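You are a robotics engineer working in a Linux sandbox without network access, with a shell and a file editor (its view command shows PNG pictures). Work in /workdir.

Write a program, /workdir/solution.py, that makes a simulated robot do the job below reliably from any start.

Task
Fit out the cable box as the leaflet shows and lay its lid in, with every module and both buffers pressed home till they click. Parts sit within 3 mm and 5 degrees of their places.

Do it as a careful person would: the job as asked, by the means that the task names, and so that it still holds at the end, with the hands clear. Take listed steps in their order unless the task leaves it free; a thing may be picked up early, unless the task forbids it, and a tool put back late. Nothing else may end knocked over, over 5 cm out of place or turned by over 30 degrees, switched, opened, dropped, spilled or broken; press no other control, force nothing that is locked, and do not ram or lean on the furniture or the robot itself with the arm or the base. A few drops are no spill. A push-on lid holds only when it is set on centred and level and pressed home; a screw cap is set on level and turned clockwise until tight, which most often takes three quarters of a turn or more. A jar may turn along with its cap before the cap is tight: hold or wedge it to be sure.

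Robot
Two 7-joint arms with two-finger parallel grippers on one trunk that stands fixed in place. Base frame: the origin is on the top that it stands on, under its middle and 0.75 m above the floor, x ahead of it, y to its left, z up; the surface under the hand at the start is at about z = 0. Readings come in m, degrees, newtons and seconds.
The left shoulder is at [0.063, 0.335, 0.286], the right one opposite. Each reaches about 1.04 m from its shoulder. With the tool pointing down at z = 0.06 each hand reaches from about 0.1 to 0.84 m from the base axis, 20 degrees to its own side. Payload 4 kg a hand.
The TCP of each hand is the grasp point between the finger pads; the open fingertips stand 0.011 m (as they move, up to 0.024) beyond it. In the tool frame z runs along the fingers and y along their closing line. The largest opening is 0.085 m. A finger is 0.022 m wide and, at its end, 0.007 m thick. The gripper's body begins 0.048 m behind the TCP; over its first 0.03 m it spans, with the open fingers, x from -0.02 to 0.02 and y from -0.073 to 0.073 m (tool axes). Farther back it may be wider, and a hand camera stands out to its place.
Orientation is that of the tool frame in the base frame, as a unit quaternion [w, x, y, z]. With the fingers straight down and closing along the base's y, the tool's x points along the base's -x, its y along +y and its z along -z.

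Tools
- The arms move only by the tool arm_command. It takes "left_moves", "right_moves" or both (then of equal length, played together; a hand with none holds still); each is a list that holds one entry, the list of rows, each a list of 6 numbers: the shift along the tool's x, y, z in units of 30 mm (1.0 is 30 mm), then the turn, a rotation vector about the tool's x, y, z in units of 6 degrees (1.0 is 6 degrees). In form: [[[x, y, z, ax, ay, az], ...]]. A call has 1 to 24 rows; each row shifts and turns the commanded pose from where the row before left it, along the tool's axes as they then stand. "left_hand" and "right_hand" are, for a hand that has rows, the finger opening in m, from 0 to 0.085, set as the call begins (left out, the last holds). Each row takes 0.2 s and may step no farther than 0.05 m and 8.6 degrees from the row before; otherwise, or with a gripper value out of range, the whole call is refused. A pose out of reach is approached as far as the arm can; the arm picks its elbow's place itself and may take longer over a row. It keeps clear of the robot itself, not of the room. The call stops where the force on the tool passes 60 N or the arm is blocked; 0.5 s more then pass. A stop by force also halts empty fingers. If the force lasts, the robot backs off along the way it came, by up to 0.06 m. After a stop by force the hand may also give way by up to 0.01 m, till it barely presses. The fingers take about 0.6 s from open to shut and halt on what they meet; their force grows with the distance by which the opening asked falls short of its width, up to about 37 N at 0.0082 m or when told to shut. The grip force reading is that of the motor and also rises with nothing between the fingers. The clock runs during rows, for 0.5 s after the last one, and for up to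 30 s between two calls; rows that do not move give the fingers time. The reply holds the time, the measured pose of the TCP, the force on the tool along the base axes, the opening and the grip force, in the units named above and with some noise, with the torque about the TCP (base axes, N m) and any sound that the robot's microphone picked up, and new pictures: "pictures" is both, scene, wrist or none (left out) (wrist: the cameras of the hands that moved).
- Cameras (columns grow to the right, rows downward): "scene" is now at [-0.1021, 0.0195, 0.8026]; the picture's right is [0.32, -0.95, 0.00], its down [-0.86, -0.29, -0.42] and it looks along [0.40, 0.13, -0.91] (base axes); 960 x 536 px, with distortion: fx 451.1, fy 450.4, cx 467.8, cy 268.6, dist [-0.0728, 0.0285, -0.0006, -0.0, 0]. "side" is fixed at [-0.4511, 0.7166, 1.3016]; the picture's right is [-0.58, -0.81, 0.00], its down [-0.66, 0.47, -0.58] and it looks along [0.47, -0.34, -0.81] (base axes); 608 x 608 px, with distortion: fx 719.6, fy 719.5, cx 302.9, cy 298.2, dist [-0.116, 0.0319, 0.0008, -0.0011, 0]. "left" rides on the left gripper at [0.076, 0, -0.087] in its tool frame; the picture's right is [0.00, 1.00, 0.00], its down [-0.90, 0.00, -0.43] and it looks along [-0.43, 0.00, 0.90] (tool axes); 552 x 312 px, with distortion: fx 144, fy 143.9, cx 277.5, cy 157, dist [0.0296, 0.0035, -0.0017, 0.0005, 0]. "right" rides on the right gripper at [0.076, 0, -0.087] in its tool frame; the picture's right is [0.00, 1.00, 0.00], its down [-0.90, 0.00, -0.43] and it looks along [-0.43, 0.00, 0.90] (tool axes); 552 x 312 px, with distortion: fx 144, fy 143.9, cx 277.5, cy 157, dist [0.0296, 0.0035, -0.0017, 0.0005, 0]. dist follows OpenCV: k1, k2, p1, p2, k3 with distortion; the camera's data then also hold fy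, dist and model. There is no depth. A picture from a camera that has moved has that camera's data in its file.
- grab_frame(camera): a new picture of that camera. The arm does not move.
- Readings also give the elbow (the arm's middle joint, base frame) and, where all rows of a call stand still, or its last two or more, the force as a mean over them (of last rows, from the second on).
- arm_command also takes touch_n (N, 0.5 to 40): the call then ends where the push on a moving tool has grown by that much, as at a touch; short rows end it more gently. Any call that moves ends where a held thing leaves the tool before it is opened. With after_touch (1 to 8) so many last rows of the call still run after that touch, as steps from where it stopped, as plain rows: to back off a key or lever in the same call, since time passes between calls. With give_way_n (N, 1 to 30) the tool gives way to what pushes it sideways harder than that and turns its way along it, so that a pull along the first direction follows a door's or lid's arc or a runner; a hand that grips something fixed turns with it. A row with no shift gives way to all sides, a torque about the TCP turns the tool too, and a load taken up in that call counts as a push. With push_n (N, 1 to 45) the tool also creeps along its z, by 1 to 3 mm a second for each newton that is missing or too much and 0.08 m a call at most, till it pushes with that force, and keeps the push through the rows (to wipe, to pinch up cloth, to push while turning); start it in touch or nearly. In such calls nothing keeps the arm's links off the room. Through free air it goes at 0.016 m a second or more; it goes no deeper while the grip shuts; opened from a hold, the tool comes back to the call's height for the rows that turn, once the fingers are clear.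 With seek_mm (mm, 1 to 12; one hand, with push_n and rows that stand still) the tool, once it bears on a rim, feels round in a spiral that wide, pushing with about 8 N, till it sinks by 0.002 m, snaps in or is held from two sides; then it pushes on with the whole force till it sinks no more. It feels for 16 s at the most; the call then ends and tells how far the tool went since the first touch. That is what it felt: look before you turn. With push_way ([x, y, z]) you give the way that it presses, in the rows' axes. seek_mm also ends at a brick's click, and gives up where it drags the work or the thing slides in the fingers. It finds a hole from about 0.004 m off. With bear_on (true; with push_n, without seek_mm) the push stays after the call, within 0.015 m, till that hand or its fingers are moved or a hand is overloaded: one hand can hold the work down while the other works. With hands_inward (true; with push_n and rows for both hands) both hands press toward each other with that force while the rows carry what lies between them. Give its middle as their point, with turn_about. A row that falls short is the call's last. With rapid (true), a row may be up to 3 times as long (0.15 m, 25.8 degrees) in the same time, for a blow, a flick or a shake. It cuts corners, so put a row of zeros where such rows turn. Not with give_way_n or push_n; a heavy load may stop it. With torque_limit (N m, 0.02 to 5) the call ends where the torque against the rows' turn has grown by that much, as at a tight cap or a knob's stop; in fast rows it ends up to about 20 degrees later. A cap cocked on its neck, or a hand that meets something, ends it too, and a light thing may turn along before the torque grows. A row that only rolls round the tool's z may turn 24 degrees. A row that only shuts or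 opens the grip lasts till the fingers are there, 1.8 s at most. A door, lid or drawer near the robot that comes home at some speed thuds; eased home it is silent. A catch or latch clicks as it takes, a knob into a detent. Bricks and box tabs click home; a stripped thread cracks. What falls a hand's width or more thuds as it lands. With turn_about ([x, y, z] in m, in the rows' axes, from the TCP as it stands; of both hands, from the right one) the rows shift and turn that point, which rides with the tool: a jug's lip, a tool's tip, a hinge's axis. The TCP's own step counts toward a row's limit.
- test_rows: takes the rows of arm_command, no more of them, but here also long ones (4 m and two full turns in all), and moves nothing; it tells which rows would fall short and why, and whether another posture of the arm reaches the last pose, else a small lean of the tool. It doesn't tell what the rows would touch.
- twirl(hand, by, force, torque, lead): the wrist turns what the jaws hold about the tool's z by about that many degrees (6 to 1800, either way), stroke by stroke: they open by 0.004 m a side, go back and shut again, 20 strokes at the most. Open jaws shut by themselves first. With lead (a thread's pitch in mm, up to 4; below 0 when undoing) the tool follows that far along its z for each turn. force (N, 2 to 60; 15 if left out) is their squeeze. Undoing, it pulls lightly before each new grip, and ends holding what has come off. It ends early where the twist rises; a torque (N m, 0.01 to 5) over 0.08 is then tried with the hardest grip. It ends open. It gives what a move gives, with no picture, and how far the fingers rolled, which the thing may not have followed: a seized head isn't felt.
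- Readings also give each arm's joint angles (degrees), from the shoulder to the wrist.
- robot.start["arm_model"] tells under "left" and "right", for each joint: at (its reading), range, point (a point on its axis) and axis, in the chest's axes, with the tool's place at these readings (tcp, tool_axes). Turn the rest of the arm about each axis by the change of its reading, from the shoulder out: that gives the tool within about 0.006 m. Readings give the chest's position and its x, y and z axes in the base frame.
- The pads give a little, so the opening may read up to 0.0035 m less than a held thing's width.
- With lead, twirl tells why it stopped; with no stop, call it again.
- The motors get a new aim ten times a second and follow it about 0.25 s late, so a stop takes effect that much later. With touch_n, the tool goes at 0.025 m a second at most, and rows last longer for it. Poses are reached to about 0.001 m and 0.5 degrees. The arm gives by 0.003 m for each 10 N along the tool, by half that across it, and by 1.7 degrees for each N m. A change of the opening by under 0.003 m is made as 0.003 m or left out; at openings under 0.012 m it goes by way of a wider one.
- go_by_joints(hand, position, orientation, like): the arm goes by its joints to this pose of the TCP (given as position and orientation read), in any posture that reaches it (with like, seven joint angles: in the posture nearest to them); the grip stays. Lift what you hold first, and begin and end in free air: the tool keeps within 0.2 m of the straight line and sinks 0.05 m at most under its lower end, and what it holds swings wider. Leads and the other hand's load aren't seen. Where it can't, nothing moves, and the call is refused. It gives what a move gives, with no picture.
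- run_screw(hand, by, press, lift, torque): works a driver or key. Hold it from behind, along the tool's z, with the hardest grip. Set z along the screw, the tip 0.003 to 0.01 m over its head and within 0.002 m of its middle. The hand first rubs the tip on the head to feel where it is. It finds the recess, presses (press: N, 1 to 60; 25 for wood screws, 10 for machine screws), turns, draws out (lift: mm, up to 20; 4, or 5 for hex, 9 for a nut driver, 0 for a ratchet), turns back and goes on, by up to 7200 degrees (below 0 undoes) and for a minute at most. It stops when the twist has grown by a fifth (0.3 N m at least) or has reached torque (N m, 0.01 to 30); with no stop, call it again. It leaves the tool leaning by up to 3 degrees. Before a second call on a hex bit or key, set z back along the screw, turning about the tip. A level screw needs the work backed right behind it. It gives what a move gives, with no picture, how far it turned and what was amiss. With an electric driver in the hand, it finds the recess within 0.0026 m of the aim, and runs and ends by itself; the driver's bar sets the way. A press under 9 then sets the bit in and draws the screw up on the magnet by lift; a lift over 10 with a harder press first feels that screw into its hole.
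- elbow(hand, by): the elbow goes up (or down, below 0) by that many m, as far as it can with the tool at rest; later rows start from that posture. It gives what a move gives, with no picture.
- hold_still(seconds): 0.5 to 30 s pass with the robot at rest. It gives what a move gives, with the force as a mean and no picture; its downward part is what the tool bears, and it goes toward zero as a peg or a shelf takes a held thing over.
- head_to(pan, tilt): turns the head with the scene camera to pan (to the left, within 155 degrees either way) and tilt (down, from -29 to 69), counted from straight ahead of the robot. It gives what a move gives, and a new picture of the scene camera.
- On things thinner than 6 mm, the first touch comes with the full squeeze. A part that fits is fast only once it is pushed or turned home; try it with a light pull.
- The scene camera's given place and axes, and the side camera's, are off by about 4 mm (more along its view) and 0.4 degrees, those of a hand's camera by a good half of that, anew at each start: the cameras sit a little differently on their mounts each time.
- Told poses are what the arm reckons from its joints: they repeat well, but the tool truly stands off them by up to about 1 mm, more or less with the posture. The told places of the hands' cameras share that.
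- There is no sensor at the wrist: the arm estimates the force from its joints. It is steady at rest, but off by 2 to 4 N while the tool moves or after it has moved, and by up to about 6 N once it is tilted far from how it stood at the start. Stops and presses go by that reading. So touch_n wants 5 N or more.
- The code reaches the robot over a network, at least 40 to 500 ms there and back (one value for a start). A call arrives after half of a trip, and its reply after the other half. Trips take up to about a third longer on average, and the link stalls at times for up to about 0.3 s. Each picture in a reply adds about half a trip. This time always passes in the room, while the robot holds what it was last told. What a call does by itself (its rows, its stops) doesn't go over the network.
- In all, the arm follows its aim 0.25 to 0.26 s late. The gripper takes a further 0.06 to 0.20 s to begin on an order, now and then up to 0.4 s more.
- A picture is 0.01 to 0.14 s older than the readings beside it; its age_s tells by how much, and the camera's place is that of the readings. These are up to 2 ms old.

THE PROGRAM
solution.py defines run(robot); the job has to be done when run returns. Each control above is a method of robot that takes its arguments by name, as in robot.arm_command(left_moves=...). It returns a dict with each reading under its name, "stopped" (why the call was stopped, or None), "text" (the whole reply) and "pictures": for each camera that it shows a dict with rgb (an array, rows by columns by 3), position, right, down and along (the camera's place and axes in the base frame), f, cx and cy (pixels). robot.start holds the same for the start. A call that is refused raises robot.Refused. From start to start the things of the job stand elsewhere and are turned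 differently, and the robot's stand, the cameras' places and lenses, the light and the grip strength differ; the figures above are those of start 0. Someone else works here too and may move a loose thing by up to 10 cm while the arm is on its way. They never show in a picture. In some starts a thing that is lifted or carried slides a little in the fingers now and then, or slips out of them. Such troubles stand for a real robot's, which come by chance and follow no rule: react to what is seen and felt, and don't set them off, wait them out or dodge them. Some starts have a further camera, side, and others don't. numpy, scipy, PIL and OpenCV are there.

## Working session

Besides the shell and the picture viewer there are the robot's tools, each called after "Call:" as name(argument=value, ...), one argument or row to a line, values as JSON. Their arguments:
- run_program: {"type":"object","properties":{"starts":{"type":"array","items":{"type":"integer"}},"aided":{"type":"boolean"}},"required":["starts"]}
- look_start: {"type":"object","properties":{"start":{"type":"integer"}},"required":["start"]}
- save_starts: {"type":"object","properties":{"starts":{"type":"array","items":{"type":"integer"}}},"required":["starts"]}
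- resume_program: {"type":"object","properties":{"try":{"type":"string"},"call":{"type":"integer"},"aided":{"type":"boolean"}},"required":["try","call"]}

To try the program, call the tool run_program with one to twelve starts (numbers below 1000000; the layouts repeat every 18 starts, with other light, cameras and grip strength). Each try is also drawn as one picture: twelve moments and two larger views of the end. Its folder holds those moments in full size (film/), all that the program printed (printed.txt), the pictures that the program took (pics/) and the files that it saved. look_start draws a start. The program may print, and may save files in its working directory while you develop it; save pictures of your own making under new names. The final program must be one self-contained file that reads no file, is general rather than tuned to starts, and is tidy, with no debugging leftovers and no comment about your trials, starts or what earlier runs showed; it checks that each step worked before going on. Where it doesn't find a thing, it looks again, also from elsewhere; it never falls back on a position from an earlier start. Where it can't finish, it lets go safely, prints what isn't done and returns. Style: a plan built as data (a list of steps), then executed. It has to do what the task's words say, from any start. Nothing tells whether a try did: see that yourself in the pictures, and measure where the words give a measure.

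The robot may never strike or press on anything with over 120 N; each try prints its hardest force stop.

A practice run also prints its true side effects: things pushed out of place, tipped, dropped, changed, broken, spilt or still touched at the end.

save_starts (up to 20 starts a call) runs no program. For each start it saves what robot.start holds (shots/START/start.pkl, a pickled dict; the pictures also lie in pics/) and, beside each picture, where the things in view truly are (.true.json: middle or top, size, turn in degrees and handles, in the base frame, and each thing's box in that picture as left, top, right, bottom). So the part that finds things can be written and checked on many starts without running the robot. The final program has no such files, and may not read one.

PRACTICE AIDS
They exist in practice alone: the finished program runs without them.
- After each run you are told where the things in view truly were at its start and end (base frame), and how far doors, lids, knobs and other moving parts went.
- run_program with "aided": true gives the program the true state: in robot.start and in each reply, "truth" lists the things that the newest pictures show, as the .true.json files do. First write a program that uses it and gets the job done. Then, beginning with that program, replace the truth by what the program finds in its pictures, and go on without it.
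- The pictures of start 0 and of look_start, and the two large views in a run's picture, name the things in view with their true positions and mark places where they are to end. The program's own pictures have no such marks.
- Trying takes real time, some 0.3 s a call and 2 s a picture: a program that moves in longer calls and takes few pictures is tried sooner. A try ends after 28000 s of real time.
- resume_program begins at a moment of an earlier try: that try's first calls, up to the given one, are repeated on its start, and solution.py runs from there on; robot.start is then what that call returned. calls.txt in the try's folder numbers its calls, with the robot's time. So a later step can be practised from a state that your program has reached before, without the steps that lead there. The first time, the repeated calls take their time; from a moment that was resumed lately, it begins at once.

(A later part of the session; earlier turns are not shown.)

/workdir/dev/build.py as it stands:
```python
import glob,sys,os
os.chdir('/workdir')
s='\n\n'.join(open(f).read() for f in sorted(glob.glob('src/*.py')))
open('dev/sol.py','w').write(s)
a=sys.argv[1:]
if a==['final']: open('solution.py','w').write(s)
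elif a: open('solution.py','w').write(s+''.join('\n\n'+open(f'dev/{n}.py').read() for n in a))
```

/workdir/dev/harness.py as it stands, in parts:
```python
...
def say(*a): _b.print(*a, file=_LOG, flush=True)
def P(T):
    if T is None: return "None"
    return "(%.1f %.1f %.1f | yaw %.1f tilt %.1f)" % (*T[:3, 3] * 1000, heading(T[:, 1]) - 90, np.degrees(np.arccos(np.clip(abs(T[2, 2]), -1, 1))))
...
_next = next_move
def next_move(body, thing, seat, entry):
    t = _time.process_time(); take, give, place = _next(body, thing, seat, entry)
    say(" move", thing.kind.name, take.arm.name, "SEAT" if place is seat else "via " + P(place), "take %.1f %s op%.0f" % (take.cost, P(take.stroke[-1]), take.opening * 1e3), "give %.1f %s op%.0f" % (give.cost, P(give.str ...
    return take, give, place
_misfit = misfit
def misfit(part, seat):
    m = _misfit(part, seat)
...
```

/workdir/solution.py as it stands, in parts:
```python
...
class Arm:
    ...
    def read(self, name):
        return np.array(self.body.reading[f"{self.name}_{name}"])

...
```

```bash
cd /workdir && cat src/70_grasps.py src/75_work.py
```

```text
# ---------------------------------------------------------------- choosing grasps

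LEAD = 60 * MM
MOUTH = 6 * MM
STEEPEST = 63


@dataclass(eq=False)
class Approach:
    """How an arm comes to a part at a place: from its hover along the lead to the mouth, and from there straight down."""
    arm: Arm
    grasp: Grasp
    like: np.ndarray
    stroke: np.ndarray
    opening: float
    posture: np.ndarray
    cost: float

    def poses(self, place):
        """The tool at the hover, at the mouth and on the part, for a part that lies about as planned."""
        tool = place @ self.like @ self.grasp.tool
        return [pose(stop[:3, 3] - self.stroke[-1, :3, 3]) @ tool for stop in self.stroke[::2]]


def approaches(arms, thing, place, grasps, entry=0.0, laden=True, likes=None):
    """The best approach for each arm and grasp that can get at a thing in a place, and take it along if laden."""
    options = [(grasp, like, place @ like @ grasp.tool) for grasp in grasps for like in likes or thing.shape.likes]
    options = [option for option in options if -option[2][2, 2] > np.cos(np.radians(STEEPEST))]
    found = []
    for width in {grasp.width for grasp, _, _ in options}:
        shut = hand_solids(width)
        clear = [(grasp, like, tool) for grasp, like, tool in options
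                 if grasp.width == width and shut.bottoms(tool) > arms[0].body.bench.height + 0.3 * MM]
        found += [approach for arm in arms if clear for approach in weighed(arm, thing, place, clear, entry, laden)]
    return {(approach.arm, approach.grasp): approach for approach in sorted(found, key=lambda approach: -approach.cost)}


def weighed(arm, thing, place, options, entry, laden):
    """The approaches that an arm can make for grasps of one width, with their costs."""
    picks, strokes = [], []
    for grasp, like, tool in options:
        mouth = raised(tool, entry + MOUTH)
        for way in [np.array([0, 0, 1])] + [-tool[:3, 2]] * bool(tool[2, 2] > -0.9):
            picks.append((grasp, like))
            strokes.append([pose(way * LEAD) @ mouth, pose(way * LEAD / 2) @ mouth, mouth, raised(tool, entry / 2), tool])
    strokes, clearance = np.array(strokes), arm.clearance(without=thing)
    postures, costs = clearance.postures(strokes[:, ::2])
    costs += 4 * (1 + strokes[:, -1, 2, 2]) + [0.5 * grasp.cost + arm.misgivings(stroke[-1])
                                                for (grasp, _), stroke in zip(picks, strokes)]
    usable = np.flatnonzero(np.isfinite(costs))
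    if laden:
        lifted = np.tile(place, (len(usable), 2, 1, 1))
        lifted[..., :3, 3] += strokes[usable, :2, :3, 3] - strokes[usable, -1:, :3, 3]
        tight = min(3 * MM, thing.shape.solids.gaps_to(clearance.room, place) - MM)
        usable = usable[(thing.shape.solids.gaps_to(clearance.room, lifted) > (2 * MM, tight)).all(1)]
    room = clearance.room + thing.shape.solids.moved(place)
    for rank, spare in enumerate(picks[0][0].spares):
        opening = picks[0][0].width + spare * MM
        gaps = hand_solids(opening).gaps_to(room, strokes[usable], 8 * MM).min(1)
        for index, gap in zip(usable, gaps):
            if gap > 1.2 * MM:
                yield Approach(arm, *picks[index], strokes[index], opening, postures[index],
                               costs[index] + 0.1 * rank + 1.5 * ramp(gap, 7 * MM, MM) ** 2)
        usable = usable[(gaps < 5 * MM) & (gaps > -6 * MM)]


def free_spots(body, thing):
    """Points of the table with room round them; those that both arms reach well come first."""
    bench = body.bench
    points = bench.chart(0.02, 0.1).points(bench.height).reshape(-1, 3)
    room = body.blinds(bench.company(thing)).gaps(points + (0, 0, 15 * MM)) - thing.shape.radius
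    strain = np.max([np.abs(np.linalg.norm((points - arm.chain.shoulder)[:, :2], axis=1) - 0.47) for arm in body.arms], 0)
    spots = []
    far = np.linalg.norm(points - bench.the(BOX).middle, axis=1)
    for index in np.argsort(np.maximum(strain, 0.19) - np.minimum(room, 0.08) + 0.15 * far):
        if room[index] > 25 * MM and all(np.linalg.norm(points[index] - spot) > 0.09 for spot in spots):
            spots.append(points[index])
    return spots


def stopovers(thing, spot):
    """Poses in which a part can be laid down at a spot, to be taken up again in another way.
    A buffer that is tipped over is let go a little higher, since the fingers then reach below it."""
    rests = thing.shape.rests
    righted = abs(thing.place[2, 2] - rests[0][2, 2]) < 0.3
    spot = spot + (0, 0, 9 * MM * (thing.kind is BUFFER and not righted))
    return [pose(spot) @ turn(z=yaw) @ rest for rest in (rests[:1] if righted else rests[:-1])
            for yaw in range(0, 180 if rest[2, 2] > 0.9 and len(thing.shape.likes) > 1 else 360, 45)]


def best_pair(takes, gives):
    """The cheapest two approaches, one of each kind, that share arm and grasp, with their cost."""
    return min(((takes[key].cost + gives[key].cost + 2, takes[key], gives[key]) for key in takes if key in gives),
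               key=lambda entry: entry[0], default=(np.inf, None, None))


def next_move(body, thing, seat, entry):
    """The first leg of the best way, if any, to bring a thing to its seat: how to take it, how to give it and where."""
    def ways(place, height=0.0):
        return approaches(body.arms, thing, place, thing.shape.grasps, height)

    places = [thing.place, seat]
    stands = [ways(thing.place, entry * (apart(thing.place, seat) < entry + MOUTH)), ways(seat, entry)]
    if not stands[1]:
        raise Trouble(f"no hand can get at the seat of the {thing.kind.name}")
    for tried, spot in enumerate(free_spots(body, thing)[:14] + [None]):
        costs = np.array([[best_pair(takes, gives)[0] for gives in stands] for takes in stands])
        if thing.kind.colour and body.bench.aloft(thing.shape, thing.place):
            costs[0, 1] = costs[1, 0] = np.inf
        lengths, onward = dijkstra(costs, indices=1, return_predecessors=True)
        if spot is None or not stands[0] or lengths[0] < 5.5 + 1.5 * tried:
            break
        places += stopovers(thing, spot)
        stands += [ways(place) for place in places[len(stands):]]
    if np.isinf(lengths[0]):
        return None, None, None
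    return *best_pair(stands[0], stands[onward[0]])[1:], places[onward[0]]


def shoves(thing, way):
    """Poses of the shut fingers, in a thing's frame, from which they can shove it along a level way."""
    points = carry(thing.place, thing.shape.corners)
    behind = pose(thing.middle + way * (((points - thing.middle) @ way).min() - 17 * MM)) @ turn(z=heading(way))
    tools = [behind @ turn(x=aside) @ turn(y=ahead) @ DOWN @ turn(z=roll) @ shift(z=3 * MM - fingertip(0))
             for aside, ahead in itertools.product(range(-30, 31, 15), repeat=2) for roll in range(0, 360, 90)]
    return [Grasp(inverse(thing.place) @ raised(tool, points[:, 2].min() + 2 * MM - hand_solids(0).bottoms(tool)), 0, 0, (0,))
            for tool in tools]


def way_out(body, thing):
    """How to come at a thing that no hand can take, and where to shove it so that one can."""
    room = body.blinds([thing])
    tight = min(thing.shape.solids.gaps_to(room, thing.place), 4 * MM) - MM
    for way in sorted(spokes(24), key=lambda way: -abs(way @ thing.place[:3, 2])):
        places, grasps = np.array([pose(way * far * MM) @ thing.place for far in (10, 20, 30, 45)]), shoves(thing, way)
        if (thing.shape.solids.gaps_to(room, places).min() > tight and body.bench.peril(places[-1, :3, 3]) < 5
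                and approaches(body.arms, thing, places[-1], thing.shape.grasps)):
            cost, take, _ = best_pair(*(approaches(body.arms, thing, place, grasps, laden=False, likes=[pose()])
                                        for place in (thing.place, places[-1])))
            if np.isfinite(cost):
                return take, places[-1]
    raise Trouble(f"no hand can get at the {thing.kind.name}")


def awkward(body, steps, place, among):
    """Those among the steps whose seats no hand gets at well with the box in a place."""
    bench, found = body.bench, []
    with bench.supposing():
        bench.move(bench.the(BOX), place)
        for step in steps:
            part, seat = bench.loose(step.kind, place @ step.seat), place @ step.seat
            if step in among and all(way.cost > 3.2 for way in
                                     approaches(body.arms, part, seat, part.shape.grasps, step.entry).values()):
                found.append(step)
            part.place, part.found, part.fitted = seat, True, True
    return found


def box_shift(body, steps, origin):
    """How to take the box and where near its origin to shift it, if the hands then get at the seats better."""
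    bench, box = body.bench, body.bench.the(BOX)
    start, room = box.place, body.blinds(bench.company(box))

    def ways(place):
        return approaches(body.arms, box, place, box.shape.grasps, 30 * MM, laden=False)

    worst = awkward(body, steps, start, steps)
    places = np.array([origin @ pose(spoke * length) @ turn(z=yaw)
                       for yaw in (0, 12, -12, 24, -24) for length in (0.025, 0.04) for spoke in spokes(12)])
    ways_there = np.array([between(start, place, apart(start, place) / 3.5, 90) for place in places])
    clear = ((box.shape.solids.gaps_to(room, ways_there) > np.array([1, 2, 4, 12]) * MM).all(1)
             & [bench.peril(carry(place, box.shape.corners)).max() < 8 for place in places])
    for place in places[clear] if worst else ():
        if not awkward(body, steps, place, worst) and not awkward(body, steps, place, steps):
            cost, take, _ = best_pair(ways(start), ways(place))
            if np.isfinite(cost):
                return take, place
    return None, None
# ---------------------------------------------------------------- handling the parts

ATTEMPTS = 10
GENTLY, FORCES = (12,), (25, 40, FORCE_STOP)


@dataclass(eq=False)
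class Step:
    """Fit a part to its seat in the box. It meets the box `entry` over the seat and has found its opening once it is
    below `catch`. Where there is a flat `ledge` so far behind the opening, the part's height is first felt on it."""
    words: str
    kind: Kind
    seat: np.ndarray
    entry: float
    catch: float
    clicks: bool = False
    ledge: float = 0.0


class Fitter:
    """Carries out steps, and checks each before it goes on."""

    def __init__(self, body):
        self.body, self.bench, self.scout = body, body.bench, Scout(body)
        self.box = self.bench.the(BOX)

    def prepare(self):
        """Find all things, and the table's height by touch."""
        self.scout.take_stock()
        probe = Thing(BUFFER)
        for spot in free_spots(self.body, probe)[:5]:
            probe.place = pose(spot)
            with suppress(Trouble):
                with self.fingertips_over(probe) as arm:
                    self.bench.level(self.feel_table(arm))
                self.scout.calibrate()
                return
        raise Trouble("the table's height could not be felt")

    def seat(self, step):
        return self.box.place @ step.seat

    def make_room(self, steps):
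        """Shift the box a little if the hands cannot get at all these steps' seats where it stands."""
        origin = self.box.place
        for _ in range(3):
            take, place = box_shift(self.body, steps, origin)
            if not take:
                return
            with trying("shift the box"), self.coming_by(take) as arm:
                self.grip(arm, take, self.box)
                try:
                    tool = take.poses(place)[-1]
                    arm.glide(raised(arm.tool, 4 * MM), 2 * MM)
                    arm.glide(raised(tool, 4 * MM), 4 * MM, touch_n=20)
                    arm.glide(raised(arm.tool, -4 * MM), 2 * MM)
                finally:
                    arm.release(take.opening)
                    self.bench.move(self.box, pose((*self.box.place[:2, 3], place[2, 3]), place[:3, :3]))
            self.scout.locate(self.box)

    def regroup(self):
        """After trouble, find the box again if it is lost and lay down what a hand still holds."""
        if not self.box.found:
            self.scout.locate(self.bench.host)
        self.let_go()

    def carry_out(self, step):
        """Look at the part and do what it needs next, till it has clicked or sight and touch show it in its seat."""
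        part = self.bench.loose(step.kind, self.seat(step))
        clicks, presses, felt, seated = self.body.clicks, 0, np.inf, False
        for _ in range(ATTEMPTS):
            with trying(step.words):
                self.regroup()
                self.scout.locate(part)
                aside, high, askew = misfit(part, self.seat(step))
                if felt < 2.3 * MM and aside < 3 * MM and abs(high) < 4 * MM and askew < 8 and presses >= 2 * step.clicks:
                    seated = True
                elif presses < 2 and aside < 3 * MM and abs(high) < step.catch + 2 * MM and askew < 20:
                    presses += 1
                    felt = self.press_on(part, step)
                else:
                    presses, felt = 0, np.inf
                    felt = self.bring(part, step)
            if seated or (step.clicks and self.body.clicks > clicks):
                part.place, part.found, part.fitted = self.seat(step), self.box.found, True
                return
        raise Trouble(f"the {part.kind.name} is not in its seat")

    def press_on(self, part, step):
        """Press a part into its seat with the fingertips. Gives how high over it the part is then felt."""
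        with self.fingertips_over(part) as arm:
            arm.feel(raised(arm.tool, -25 * MM))
            self.press_home(arm, self.body.clicks, FORCES if step.clicks else GENTLY)
            top = hand_solids(arm.opening).bottoms(arm.tool)
        felt = top - carry(self.seat(step), part.shape.corners)[:, 2].max()
        part.place = raised(self.seat(step), max(felt, 0))
        return felt

    def bring(self, part, step):
        """Take a part to its seat or, where no one grasp leads there, to a stopover on the table.
        Gives how high over its seat it was felt to stop."""
        seat = self.seat(step)
        take, give, place = next_move(self.body, part, seat, step.entry)
        if not take:
            self.shove(part)
            return np.inf
        with self.coming_by(take) as arm:
            self.grip(arm, take, part)
        if place is seat:
            return self.insert(give, step)
        self.lay_down(give, place)
        return np.inf

    def shove(self, part):
        """Shove a part with the fingertips out of a corner where no hand can take it."""
        way, place = way_out(self.body, part)
        with self.coming_by(way) as arm:
            if arm.feel(way.stroke[2], 5 * MM) or arm.feel(way.stroke[-1]):
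                raise Trouble(f"the fingers met something beside the {part.kind.name}")
            arm.feel(pose(1.15 * (place - part.place)[:3, 3]) @ arm.tool, 2.2 * MM)
            arm.feel(raised(way.stroke[-1], 2 * MM), 5 * MM)
            part.place = place

    @contextmanager
    def coming_by(self, way):
        """Bring the arm to an approach's hover, and draw it back from wherever the work has ended."""
        arm = way.arm
        try:
            if not arm.held:
                arm.ready_fingers(way.opening)
            arm.travel(way.posture)
            if not arm.reaches(way.stroke[2::2]):
                raise Trouble(f"the {arm.name} arm would fall short")
            try:
                yield arm
            finally:
                hover, _, mouth, _, _ = way.stroke
                if arm.tool[2, 3] < mouth[2, 3]:
                    arm.glide(raised(arm.tool, mouth[2, 3] - arm.tool[2, 3]), 6 * MM)
                arm.glide(hover)
        except Trouble:
            arm.failures.append(way.stroke[-1])
            raise

    @contextmanager
    def fingertips_over(self, part):
        ways = approaches(self.body.arms, part, part.place, part.shape.presses, laden=False).values()
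        if not ways:
            raise Trouble(f"no hand can press on the {part.kind.name}")
        way = min(ways, key=lambda way: way.cost + 0.3 * way.arm.parked)
        with self.coming_by(way) as arm:
            arm.feel(way.stroke[-1], 5 * MM)
            yield arm

    def feel_table(self, arm):
        """Lower the fingertips onto the table and give its height."""
        hand = hand_solids(arm.opening)
        met = arm.feel(raised(arm.tool, self.bench.height - 12 * MM - hand.bottoms(arm.tool)))
        height = hand.bottoms(arm.tool)
        if not met or height > self.bench.height + 10 * MM:
            raise Trouble("the fingers did not come down on the table")
        return height

    def grip(self, arm, way, part):
        """From the hover, look at the part once more, come down round it and close the fingers."""
        name, width = part.kind.name, way.grasp.width
        if not self.scout.refit(part, [arm.look()]):
            raise Trouble(f"the {name} is not where it was")
        hover, mouth, tool = way.poses(part.place)
        arm.glide(hover)
        blocked = arm.feel(mouth, 5 * MM)
        if not blocked and hand_solids(width).bottoms(tool) < self.bench.height + 2.5 * MM:
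            rise = self.feel_table(arm) - self.bench.height
            blocked = abs(rise) > 3 * MM or arm.glide(raised(tool, rise))
        elif not blocked:
            blocked = arm.feel(tool, 3 * MM)
        if blocked:
            raise Trouble(f"the fingers met something on their way round the {name}")
        arm.spread(0)
        if abs(arm.opening - width) > min(4.5 * MM, width / 2):
            arm.spread(way.opening)
            raise Trouble(f"the fingers did not close on the {name} as they should")
        arm.held, arm.hold, arm.grasp = part, inverse(way.grasp.tool), way.grasp

    def lay_down(self, way, place):
        with self.coming_by(way) as arm:
            _, mouth, tool = way.poses(place)
            if arm.feel(mouth, 5 * MM) and apart(arm.tool, mouth) > 4 * MM:
                raise Trouble(f"something is in the way of the {arm.held.kind.name}")
            arm.feel(raised(tool, -6 * MM))
            self.bench.move(arm.held, raised(place, self.bench.height - arm.held.shape.solids.bottoms(place)))
            arm.release(way.opening)

    def insert(self, way, step):
        with self.coming_by(way) as arm:
            if not any(self.enter(arm, way, step) for _ in range(3)):
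                raise Trouble(f"the {step.kind.name} does not go in")
            part = arm.held
            arm.release(way.opening)
        _, felt, _ = misfit(part, self.seat(step))
        self.scout.refit(self.bench.host, [arm.look()])
        part.place = self.seat(step)
        return felt

    def enter(self, arm, way, step):
        """Line the held part up over its seat by sight and let it down by feel. Tells whether it went in."""
        def goal(over, behind=0.0):
            return self.seat(step) @ shift(0, behind, over) @ way.like @ inverse(arm.hold)

        def height():
            return arm.tool[2, 3] - goal(0)[2, 3]

        for _ in range(2):
            views = [arm.look()] + ([] if step.kind.colour else self.body.overview())
            self.scout.study_hold(arm, views)
            if not self.scout.refit(self.bench.host, views):
                self.bench.lose(self.bench.host)
                raise Trouble("the box is not where it was")
            arm.feel(goal(step.entry + MOUTH), 5 * MM)
        if step.ledge:
            arm.feel(goal(step.entry + MOUTH, step.ledge), 3 * MM)
            if arm.feel(goal(0, step.ledge)):
                arm.hold = inverse(arm.tool) @ raised(arm.held.place, step.entry - height())
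            arm.glide(raised(arm.tool, 3 * MM))
            arm.feel(goal(step.entry + 3 * MM), 3 * MM)
        arm.feel(goal(step.entry + 2 * MM))
        clicks = self.body.clicks
        for leeway in (0, 2.5 * MM, 2.5 * MM):
            if leeway:
                arm.seek()
            arm.feel(raised(arm.tool, -height() - 6 * MM))
            if step.clicks and height() < min(step.catch + leeway, step.entry - MM):
                self.press_home(arm, clicks, FORCES[:2])
            if self.body.clicks > clicks or height() < 0.7 * step.catch:
                return True
        arm.glide(goal(step.entry + 2 * MOUTH))
        return False

    def press_home(self, arm, clicks, forces):
        """Press harder and harder till more than so many clicks have been heard."""
        for force in forces:
            arm.press(force)
            if self.body.clicks > clicks:
                break

    def let_go(self):
        """Lay down at a free spot whatever a hand holds."""
        for arm in self.body.arms:
            spots = free_spots(self.body, arm.held) if arm.held else []
            for spot in spots:
                ways = [(way, place) for place in stopovers(arm.held, spot)
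                        for way in approaches([arm], arm.held, place, [arm.grasp]).values()] if arm.held else []
                if ways:
                    with suppress(Trouble):
                        self.lay_down(*min(ways, key=lambda entry: entry[0].cost))


@contextmanager
def trying(words):
    try:
        yield
    except Trouble as trouble:
        print(f"While trying to {words}: {trouble}.")


def misfit(part, seat):
    """How far a part's middle lies beside and over its place in a seat, and by how much the part is turned."""
    x, y, z = within(seat, part.middle) - part.shape.middle
    turns = min((twist(seat @ like, part.place) for like in part.shape.likes), key=np.linalg.norm)
    return np.hypot(x, y), z, np.linalg.norm(turns[:2] if part.kind is BUFFER else turns)
```

```bash
cd /workdir/dev && python - <<'E'
s=open('harness.py').read()
s=s.replace("""take, give, place = _next(body, thing, seat, entry)
""","""take, give, place = _next(body, thing, seat, entry)
    if take is None:
        say(" move", thing.kind.name, "NONE", "%.1fs" % (_time.process_time() - t)); return take, give, place
""")
s=s.replace("_misfit = misfit\n","""_bshift = box_shift
def box_shift(body, steps, origin):
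    t = _time.process_time(); take, place = _bshift(body, steps, origin)
    say(" boxshift", P(place), "%.1fs" % (_time.process_time() - t)); return take, place
_wout = way_out
def way_out(body, thing):
    t = _time.process_time(); take, place = _wout(body, thing)
    say(" wayout", P(thing.place), P(place), "%.1fs" % (_time.process_time() - t)); return take, place
_misfit = misfit
""")
open('harness.py','w').write(s)
E
grep -n box_shift t_plan.py; cd .. && python dev/build.py harness && python -c "import ast;ast.parse(open('solution.py').read())" && wc solution.py; df -h /workdir | tail -1; du -sh runs
```

```text
23:            take,place=box_shift(body,PLAN[k:])
  2292  13882 115160 solution.py
/dev/vda        252G  6.1G   76G   8% /
4.2G	runs
```

Call:
run_program(
  starts=[45,53,65,59,60,39],
)

```text
start 45: the program ran to its end; ended at 1097 s after 498 calls; force stops 0; side effects: none; picture: runs/024_start45/film.png
truly, at the start (base frame, m): cable box middle [0.152, 0.066, 0.022], turned 97.0 degrees; cord grommet middle [-0.005, 0.098, 0.008], turned 108.0 degrees; cord grommet middle [0.13, 0.448, 0.008], turned -9.0 degrees; flap frame middle [0.439, 0.27, 0.004], turned -87.0 degrees; flap lid middle [0.447, -0.102, 0.002], turned -70.0 degrees; switch module middle [0.325, -0.338, 0.009], turned 139.0 degrees; socket module middle [0.479, -0.328, 0.009], turned 72.0 degrees; socket module middle [0.224, -0.199, 0.009], turned -176.0 degrees; charger module middle [0.143, -0.244, 0.009], turned 62.0 degrees; data module middle [0.288, -0.101, 0.009], turned 146.0 degrees; lid buffer middle [0.164, 0.31, -0.001], turned -163.0 degrees; lid buffer middle [0.284, 0.376, 0.001], turned 49.0 degrees; cable box leaflet middle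 [0.647, 0.086, 0.125], turned -86.0 degrees; buffer holder middle [0.253, 0.365, -0.001], turned -58.0 degrees
truly, at the end (base frame, m): cable box middle [0.156, 0.05, 0.022], turned 95.0 degrees; cord grommet middle [0.168, -0.108, 0.036], turned 95.0 degrees; cord grommet middle [0.143, 0.208, 0.036], turned -85.0 degrees; flap frame middle [0.156, 0.051, 0.047], turned 95.0 degrees; flap lid middle [0.447, -0.102, 0.002], turned -70.0 degrees; switch module middle [0.153, -0.06, 0.017], turned -86.0 degrees; socket module middle [0.144, 0.049, 0.018], turned 94.0 degrees; socket module middle [0.148, -0.006, 0.017], turned 94.0 degrees; charger module middle [0.139, 0.104, 0.018], turned 95.0 degrees; data module middle [0.135, 0.159, 0.018], turned -86.0 degrees; lid buffer middle [0.164, 0.31, -0.001], turned -163.0 degrees; lid buffer middle [0.284, 0.376, 0.001], turned 49.0 degrees; buffer holder middle [0.253, 0.365, -0.001], turned -58.0 degrees
While trying to click the charger into bay 4: the charger does not go in.
Done: slide a grommet into the left notch.
Done: slide a grommet into the right notch.
While trying to click a buffer into the left hole: no hand can get at the seat of the buffer.
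While trying to click a buffer into the left hole: no hand can get at the seat of the buffer.
While trying to click a buffer into the left hole: no hand can get at the seat of the buffer.
While trying to click a buffer into the left hole: no hand can get at the seat of the buffer.
DEV CAP

start 53: the program ran to its end; ended at 1486 s after 670 calls; force stops 0; side effects: none; picture: runs/024_start53/film.png
truly, at the start (base frame, m): cable box middle [0.243, -0.163, 0.024], turned -38.0 degrees; cord grommet middle [0.19, -0.261, 0.01], turned 39.0 degrees; cord grommet middle [-0.12, -0.139, 0.01], turned -17.0 degrees; flap frame middle [0.202, 0.115, 0.006], turned -43.0 degrees; flap lid middle [0.532, -0.153, 0.004], turned -44.0 degrees; switch module middle [0.434, -0.534, 0.012], turned -27.0 degrees; socket module middle [0.517, -0.438, 0.012], turned 53.0 degrees; socket module middle [0.458, -0.237, 0.012], turned 144.0 degrees; charger module middle [0.427, -0.394, 0.012], turned -118.0 degrees; data module middle [0.618, -0.401, 0.012], turned -54.0 degrees; lid buffer middle [0.235, -0.309, 0.001], turned -178.0 degrees; lid buffer middle [0.095, -0.268, 0.001], turned -170.0 degrees; cable box leaflet middle [0.486, 0.122, 0.127], turned -40.0 degrees; buffer holder middle [0.081, 0.047, 0.001], turned -40.0 degrees
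truly, at the end (base frame, m): cable box middle [0.243, -0.164, 0.024], turned -37.0 degrees; cord grommet middle [0.117, -0.068, 0.038], turned -37.0 degrees; cord grommet middle [0.369, -0.26, 0.038], turned -37.0 degrees; flap frame middle [0.243, -0.164, 0.049], turned -37.0 degrees; flap lid middle [0.25, -0.156, 0.065], turned -37.0 degrees; switch module middle [0.162, -0.088, 0.02], turned 143.0 degrees; socket module middle [0.25, -0.154, 0.02], turned -37.0 degrees; socket module middle [0.206, -0.121, 0.02], turned 143.0 degrees; charger module middle [0.294, -0.187, 0.02], turned 143.0 degrees; data module middle [0.338, -0.221, 0.02], turned -37.0 degrees; lid buffer middle [0.325, -0.271, 0.047], turned 167.0 degrees; lid buffer middle [0.118, -0.114, 0.047], turned 31.0 degrees
While trying to click a socket into bay 3: the socket slipped out of the fingers.
Done: slide a grommet into the left notch.
Done: slide a grommet into the right notch.
Done: lay the lid into the frame.

start 65: the program ran to its end; ended at 1305 s after 567 calls; force stops 0; side effects: none; picture: runs/024_start65/film.png
truly, at the start (base frame, m): cable box middle [0.257, -0.128, 0.02], turned -56.0 degrees; cord grommet middle [0.155, 0.372, 0.006], turned 43.0 degrees; cord grommet middle [0.094, 0.062, 0.006], turned 58.0 degrees; flap frame middle [0.291, 0.103, 0.002], turned -50.0 degrees; flap lid middle [0.522, -0.169, 0.0], turned -52.0 degrees; switch module middle [0.607, -0.387, 0.008], turned 132.0 degrees; socket module middle [0.376, -0.317, 0.008], turned -31.0 degrees; socket module middle [0.337, -0.562, 0.008], turned -8.0 degrees; charger module middle [0.203, -0.337, 0.008], turned -64.0 degrees; data module middle [0.36, -0.44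, 0.008], turned 10.0 degrees; lid buffer middle [0.057, -0.185, -0.002], turned -126.0 degrees; lid buffer middle [0.041, 0.08, -0.002], turned -118.0 degrees; cable box leaflet middle [0.522, 0.126, 0.124], turned -49.0 degrees; buffer holder middle [0.15, 0.078, 0.009], turned -50.0 degrees
truly, at the end (base frame, m): cable box middle [0.256, -0.128, 0.02], turned -56.0 degrees; cord grommet middle [0.345, -0.259, 0.034], turned 124.0 degrees; cord grommet middle [0.167, 0.003, 0.034], turned 124.0 degrees; flap frame middle [0.257, -0.128, 0.045], turned -56.0 degrees; flap lid middle [0.265, -0.122, 0.061], turned -56.0 degrees; lid buffer middle [0.155, -0.04, 0.043], turned -76.0 degrees
Done: slide a grommet into the left notch.
While trying to slide a grommet into the right notch: the right arm would fall short.
While trying to slide a grommet into the right notch: the right arm would fall short.
Done: slide a grommet into the right notch.
Done: lay the lid into the frame.

start 59: the program ran to its end; ended at 1227 s after 542 calls; force stops 0; side effects: none; picture: runs/024_start59/film.png
truly, at the start (base frame, m): cable box middle [0.29, -0.154, 0.022], turned -51.0 degrees; cord grommet middle [-0.114, 0.155, 0.008], turned 59.0 degrees; cord grommet middle [-0.182, 0.0, 0.008], turned 10.0 degrees; flap frame middle [0.288, 0.089, 0.004], turned -50.0 degrees; flap lid middle [0.507, -0.202, 0.002], turned -51.0 degrees; switch module middle [0.42, -0.457, 0.01], turned 147.0 degrees; socket module middle [0.545, -0.535, 0.01], turned 98.0 degrees; socket module middle [0.19, -0.324, 0.01], turned -11.0 degrees; charger module middle [0.521, -0.426, 0.01], turned -177.0 degrees; data module middle [0.189, -0.223, 0.01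], turned -57.0 degrees; lid buffer middle [0.104, -0.097, 0.0], turned 91.0 degrees; lid buffer middle [0.046, -0.091, 0.0], turned 128.0 degrees; cable box leaflet middle [0.552, 0.065, 0.126], turned -49.0 degrees; buffer holder middle [0.147, 0.064, 0.011], turned -50.0 degrees
truly, at the end (base frame, m): cable box middle [0.29, -0.155, 0.022], turned -51.0 degrees; cord grommet middle [0.389, -0.278, 0.036], turned -51.0 degrees; flap frame middle [0.29, -0.155, 0.047], turned -51.0 degrees; flap lid middle [0.298, -0.148, 0.063], turned -51.0 degrees; lid buffer middle [0.181, -0.076, 0.045], turned 17.0 degrees; lid buffer middle [0.345, -0.278, 0.045], turned 151.0 degrees
Done: slide a grommet into the left notch.
Done: slide a grommet into the right notch.
Done: lay the lid into the frame.

start 60: the program ran to its end; ended at 1214 s after 562 calls; force stops 0; side effects: none; picture: runs/024_start60/film.png
truly, at the start (base frame, m): cable box middle [0.249, -0.17, 0.02], turned -42.0 degrees; cord grommet middle [-0.193, 0.083, 0.006], turned 141.0 degrees; cord grommet middle [-0.092, -0.244, 0.006], turned -44.0 degrees; flap frame middle [0.206, 0.084, 0.002], turned -41.0 degrees; flap lid middle [0.453, -0.18, 0.0], turned -43.0 degrees; switch module middle [0.555, -0.484, 0.008], turned 50.0 degrees; socket module middle [0.224, -0.361, 0.008], turned -97.0 degrees; socket module middle [0.312, -0.441, 0.008], turned 91.0 degrees; charger module middle [0.45, -0.365, 0.008], turned 162.0 degrees; data module middle [0.472, -0.537, 0.008], turned 54.0 degrees; lid buffer middle [-0.017, -0.097, -0.003], turned 38.0 degrees; lid buffer middle [0.075, -0.223, -0.003], turned -172.0 degrees; cable box leaflet middle [0.496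, 0.086, 0.123], turned -42.0 degrees
truly, at the end (base frame, m): cable box middle [0.249, -0.17, 0.02], turned -42.0 degrees; cord grommet middle [0.367, -0.276, 0.034], turned 138.0 degrees; cord grommet middle [0.132, -0.064, 0.034], turned 138.0 degrees; flap frame middle [0.25, -0.17, 0.045], turned -42.0 degrees; flap lid middle [0.257, -0.163, 0.061], turned -42.0 degrees; switch module middle [0.176, -0.087, 0.016], turned 137.0 degrees; socket module middle [0.216, -0.124, 0.016], turned -42.0 degrees; socket module middle [0.257, -0.161, 0.016], turned 138.0 degrees; charger module middle [0.298, -0.198, 0.016], turned 137.0 degrees; data module middle [0.338, -0.235, 0.016], turned -42.0 degrees; lid buffer middle [0.322, -0.283, 0.043], turned 67.0 degrees; lid buffer middle [0.13, -0.109, 0.043], turned 20.0 degrees
Done: slide a grommet into the left notch.
Done: slide a grommet into the right notch.
Done: lay the lid into the frame.

start 39: the program ran to its end; ended at 857 s after 352 calls; force stops 0; side effects: none; picture: runs/024_start39/film.png
truly, at the start (base frame, m): cable box middle [0.203, -0.135, 0.02], turned -46.0 degrees; cord grommet middle [0.065, -0.226, 0.006], turned -147.0 degrees; cord grommet middle [0.01, -0.113, 0.006], turned -96.0 degrees; flap frame middle [0.223, 0.108, 0.002], turned -54.0 degrees; flap lid middle [0.437, -0.167, 0.0], turned -50.0 degrees; switch module middle [0.409, -0.421, 0.007], turned 176.0 degrees; socket module middle [0.338, -0.322, 0.007], turned -164.0 degrees; socket module middle [0.217, -0.474, 0.007], turned 23.0 degrees; charger module middle [0.135, -0.264, 0.007], turned -134.0 degrees; data module middle [0.189, -0.352, 0.007], turned -54.0 degrees; lid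 buffer middle [-0.027, 0.129, -0.003], turned 168.0 degrees; lid buffer middle [-0.057, 0.201, -0.003], turned -157.0 degrees; cable box leaflet middle [0.479, 0.105, 0.123], turned -50.0 degrees
truly, at the end (base frame, m): cable box middle [0.207, -0.138, 0.02], turned -47.0 degrees; cord grommet middle [0.065, -0.226, 0.006], turned -147.0 degrees; cord grommet middle [0.01, -0.113, 0.006], turned -96.0 degrees; flap frame middle [0.223, 0.108, 0.002], turned -54.0 degrees; flap lid middle [0.437, -0.167, 0.0], turned -50.0 degrees; switch module middle [0.139, -0.05, 0.016], turned -47.0 degrees; socket module middle [0.177, -0.09, 0.015], turned 134.0 degrees; socket module middle [0.215, -0.13, 0.015], turned 134.0 degrees; charger module middle [0.253, -0.17, 0.016], turned 133.0 degrees; data module middle [0.291, -0.209, 0.016], turned -46.0 degrees; lid buffer middle [-0.027, 0.129, -0.003], turned 168.0 degrees; lid buffer middle [-0.057, 0.201, -0.003], turned -157.0 degrees; buffer holder middle [0.068, 0.097, -0.003], turned -50.0 degrees
While trying to slide a grommet into the left notch: no hand can get at the seat of the grommet.
While trying to slide a grommet into the left notch: no hand can get at the seat of the grommet.
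While trying to slide a grommet into the left notch: no hand can get at the seat of the grommet.
While trying to slide a grommet into the left notch: no hand can get at the seat of the grommet.
While trying to slide a grommet into the left notch: no hand can get at the seat of the grommet.
DEV CAP
```

```bash
cd /workdir && for r in 024_start45 024_start39; do echo == $r; grep -nE "^(STEP| boxshift| move|PRINT| note box| wayout)" runs/$r/log.txt | cut -c1-210 | awk 'NR<200' | grep -vE "note box" | head -50; done; grep -n "note box" runs/024_start39/log.txt | cut -c1-120 | awk 'NR%3==0'
```

```text
== 024_start45
112: boxshift (155.4 41.6 -7.5 | yaw -263.0 tilt 0.0) 10.7s
136: boxshift (155.4 41.6 -7.5 | yaw -263.0 tilt 0.0) 10.0s
160: boxshift (155.4 41.6 -7.5 | yaw -263.0 tilt 0.0) 9.3s
184:STEP click the switch into bay 1 call 120
192: move switch left SEAT take 0.6 (322.2 -335.8 33.6 | yaw -41.4 tilt 15.0) op65 give 0.6 (152.9 -63.2 41.6 | yaw -265.4 tilt 15.0) op57 0.3s
235:PRINT Done: click the switch into bay 1.
236:STEP click a socket into bay 2 call 152
244: move socket left SEAT take 0.4 (228.3 -198.2 33.6 | yaw -176.6 tilt 15.0) op65 give 1.8 (148.7 -8.9 41.6 | yaw -265.4 tilt 15.0) op52 0.3s
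283:PRINT Done: click a socket into bay 2.
284:STEP click a socket into bay 3 call 180
293: move socket right SEAT take 0.4 (480.9 -324.1 33.6 | yaw -108.0 tilt 15.0) op65 give 0.6 (143.5 53.0 41.6 | yaw -85.4 tilt 15.0) op57 0.3s
339:PRINT Done: click a socket into bay 3.
340:STEP click the charger into bay 4 call 216
352: move charger left SEAT take 0.5 (145.4 -240.5 33.6 | yaw -117.6 tilt 15.0) op65 give 0.8 (140.0 101.4 41.6 | yaw -265.5 tilt 15.0) op57 0.4s
451:PRINT While trying to click the charger into bay 4: the charger does not go in.
466: move charger right SEAT take 0.5 (330.9 -253.1 34.1 | yaw -180.1 tilt 0.0) op65 give 0.3 (139.5 104.2 42.1 | yaw -85.4 tilt 0.0) op57 0.3s
508:PRINT Done: click the charger into bay 4.
509:STEP click the data module into bay 5 call 331
517: move data module right SEAT take 0.5 (288.2 -100.3 34.1 | yaw -214.4 tilt 0.0) op65 give 0.3 (135.0 159.6 42.1 | yaw -85.6 tilt 0.0) op57 0.3s
559:PRINT Done: click the data module into bay 5.
560:STEP slide a grommet into the left notch call 362
568: move grommet right SEAT take 0.4 (-0.4 99.8 31.1 | yaw -162.4 tilt 15.0) op32 give 0.7 (172.0 -106.9 59.1 | yaw -175.6 tilt 15.0) op24 0.6s
616:PRINT Done: slide a grommet into the left notch.
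617:STEP slide a grommet into the right notch call 394
626: move grommet left SEAT take 1.0 (132.2 457.1 29.4 | yaw -99.3 tilt 30.0) op32 give 1.4 (152.0 210.0 57.4 | yaw -175.4 tilt 30.0) op24 0.4s
683:PRINT Done: slide a grommet into the right notch.
684:STEP set the frame on the box call 436
692: move frame right SEAT take 2.5 (378.5 266.9 20.6 | yaw -267.1 tilt 0.0) op38 give 2.2 (216.9 55.6 63.6 | yaw -85.4 tilt 0.0) op38 0.8s
747:PRINT Done: set the frame on the box.
748:STEP click a buffer into the left hole call 471
761:PRINT While trying to click a buffer into the left hole: no hand can get at the seat of the buffer.
772:PRINT While trying to click a buffer into the left hole: no hand can get at the seat of the buffer.
780:PRINT While trying to click a buffer into the left hole: no hand can get at the seat of the buffer.
791:PRINT While trying to click a buffer into the left hole: no hand can get at the seat of the buffer.
== 024_start39
120: boxshift (221.5 -152.9 -8.9 | yaw -45.8 tilt 0.0) 7.7s
149: boxshift (221.5 -152.9 -8.9 | yaw -45.8 tilt 0.0) 7.9s
173: boxshift (221.5 -152.9 -8.9 | yaw -45.8 tilt 0.0) 7.4s
197:STEP click the switch into bay 1 call 137
207: move switch right SEAT take 0.2 (409.3 -420.4 32.6 | yaw -183.5 tilt 0.0) op65 give 0.7 (140.1 -49.3 40.6 | yaw -46.6 tilt 0.0) op57 0.3s
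252:PRINT Done: click the switch into bay 1.
253:STEP click a socket into bay 2 call 173
261: move socket left SEAT take 0.4 (338.4 -321.9 32.6 | yaw -164.3 tilt 0.0) op65 give 0.3 (178.4 -89.8 40.6 | yaw -226.5 tilt 0.0) op57 0.4s
306:PRINT Done: click a socket into bay 2.
307:STEP click a socket into bay 3 call 207
316: move socket right SEAT take 1.3 (220.3 -471.4 32.1 | yaw -156.9 tilt 15.0) op65 give 1.1 (212.7 -126.7 40.1 | yaw -46.6 tilt 15.0) op57 0.3s
358:PRINT Done: click a socket into bay 3.
359:STEP click the charger into bay 4 call 239
373: move charger left SEAT take 0.5 (136.7 -262.0 32.1 | yaw -133.8 tilt 15.0) op65 give 0.7 (256.4 -171.6 40.1 | yaw -226.5 tilt 15.0) op57 0.4s
417:PRINT Done: click the charger into bay 4.
418:STEP click the data module into bay 5 call 278
428: move data module right SEAT take 1.4 (192.3 -356.6 30.7 | yaw -234.4 tilt 30.0) op65 give 1.8 (295.9 -214.9 38.7 | yaw -226.6 tilt 30.0) op65 0.3s
495:PRINT Done: click the data module into bay 5.
496:STEP slide a grommet into the left notch call 331
505:PRINT While trying to slide a grommet into the left notch: no hand can get at the seat of the grommet.
513:PRINT While trying to slide a grommet into the left notch: no hand can get at the seat of the grommet.
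521:PRINT While trying to slide a grommet into the left notch: no hand can get at the seat of the grommet.
529:PRINT While trying to slide a grommet into the left notch: no hand can get at the seat of the grommet.
537:PRINT While trying to slide a grommet into the left notch: no hand can get at the seat of the grommet.
148: note box (204.9 -135.7 -8.9 | yaw -46.1 tilt 0.0) sup 0.96 shown 902 score 0.74 ok
179: note box (205.1 -136.7 -8.9 | yaw -46.3 tilt 0.0) sup 0.98 shown 377 score 0.00 ok
237: note box (207.1 -137.6 -8.9 | yaw -46.5 tilt 0.0) sup 0.92 shown 246 score 0.00 ok
289: note box (206.2 -137.5 -8.9 | yaw -46.5 tilt 0.0) sup 0.84 shown 392 score 0.00 ok
344: note box (207.0 -137.0 -8.9 | yaw -46.6 tilt 0.0) sup 0.86 shown 277 score 0.00 ok
400: note box (206.5 -138.2 -8.9 | yaw -46.5 tilt 0.0) sup 0.80 shown 384 score 0.00 ok
459: note box (205.6 -138.6 -8.9 | yaw -46.5 tilt 0.0) sup 0.89 shown 212 score 0.00 ok
```

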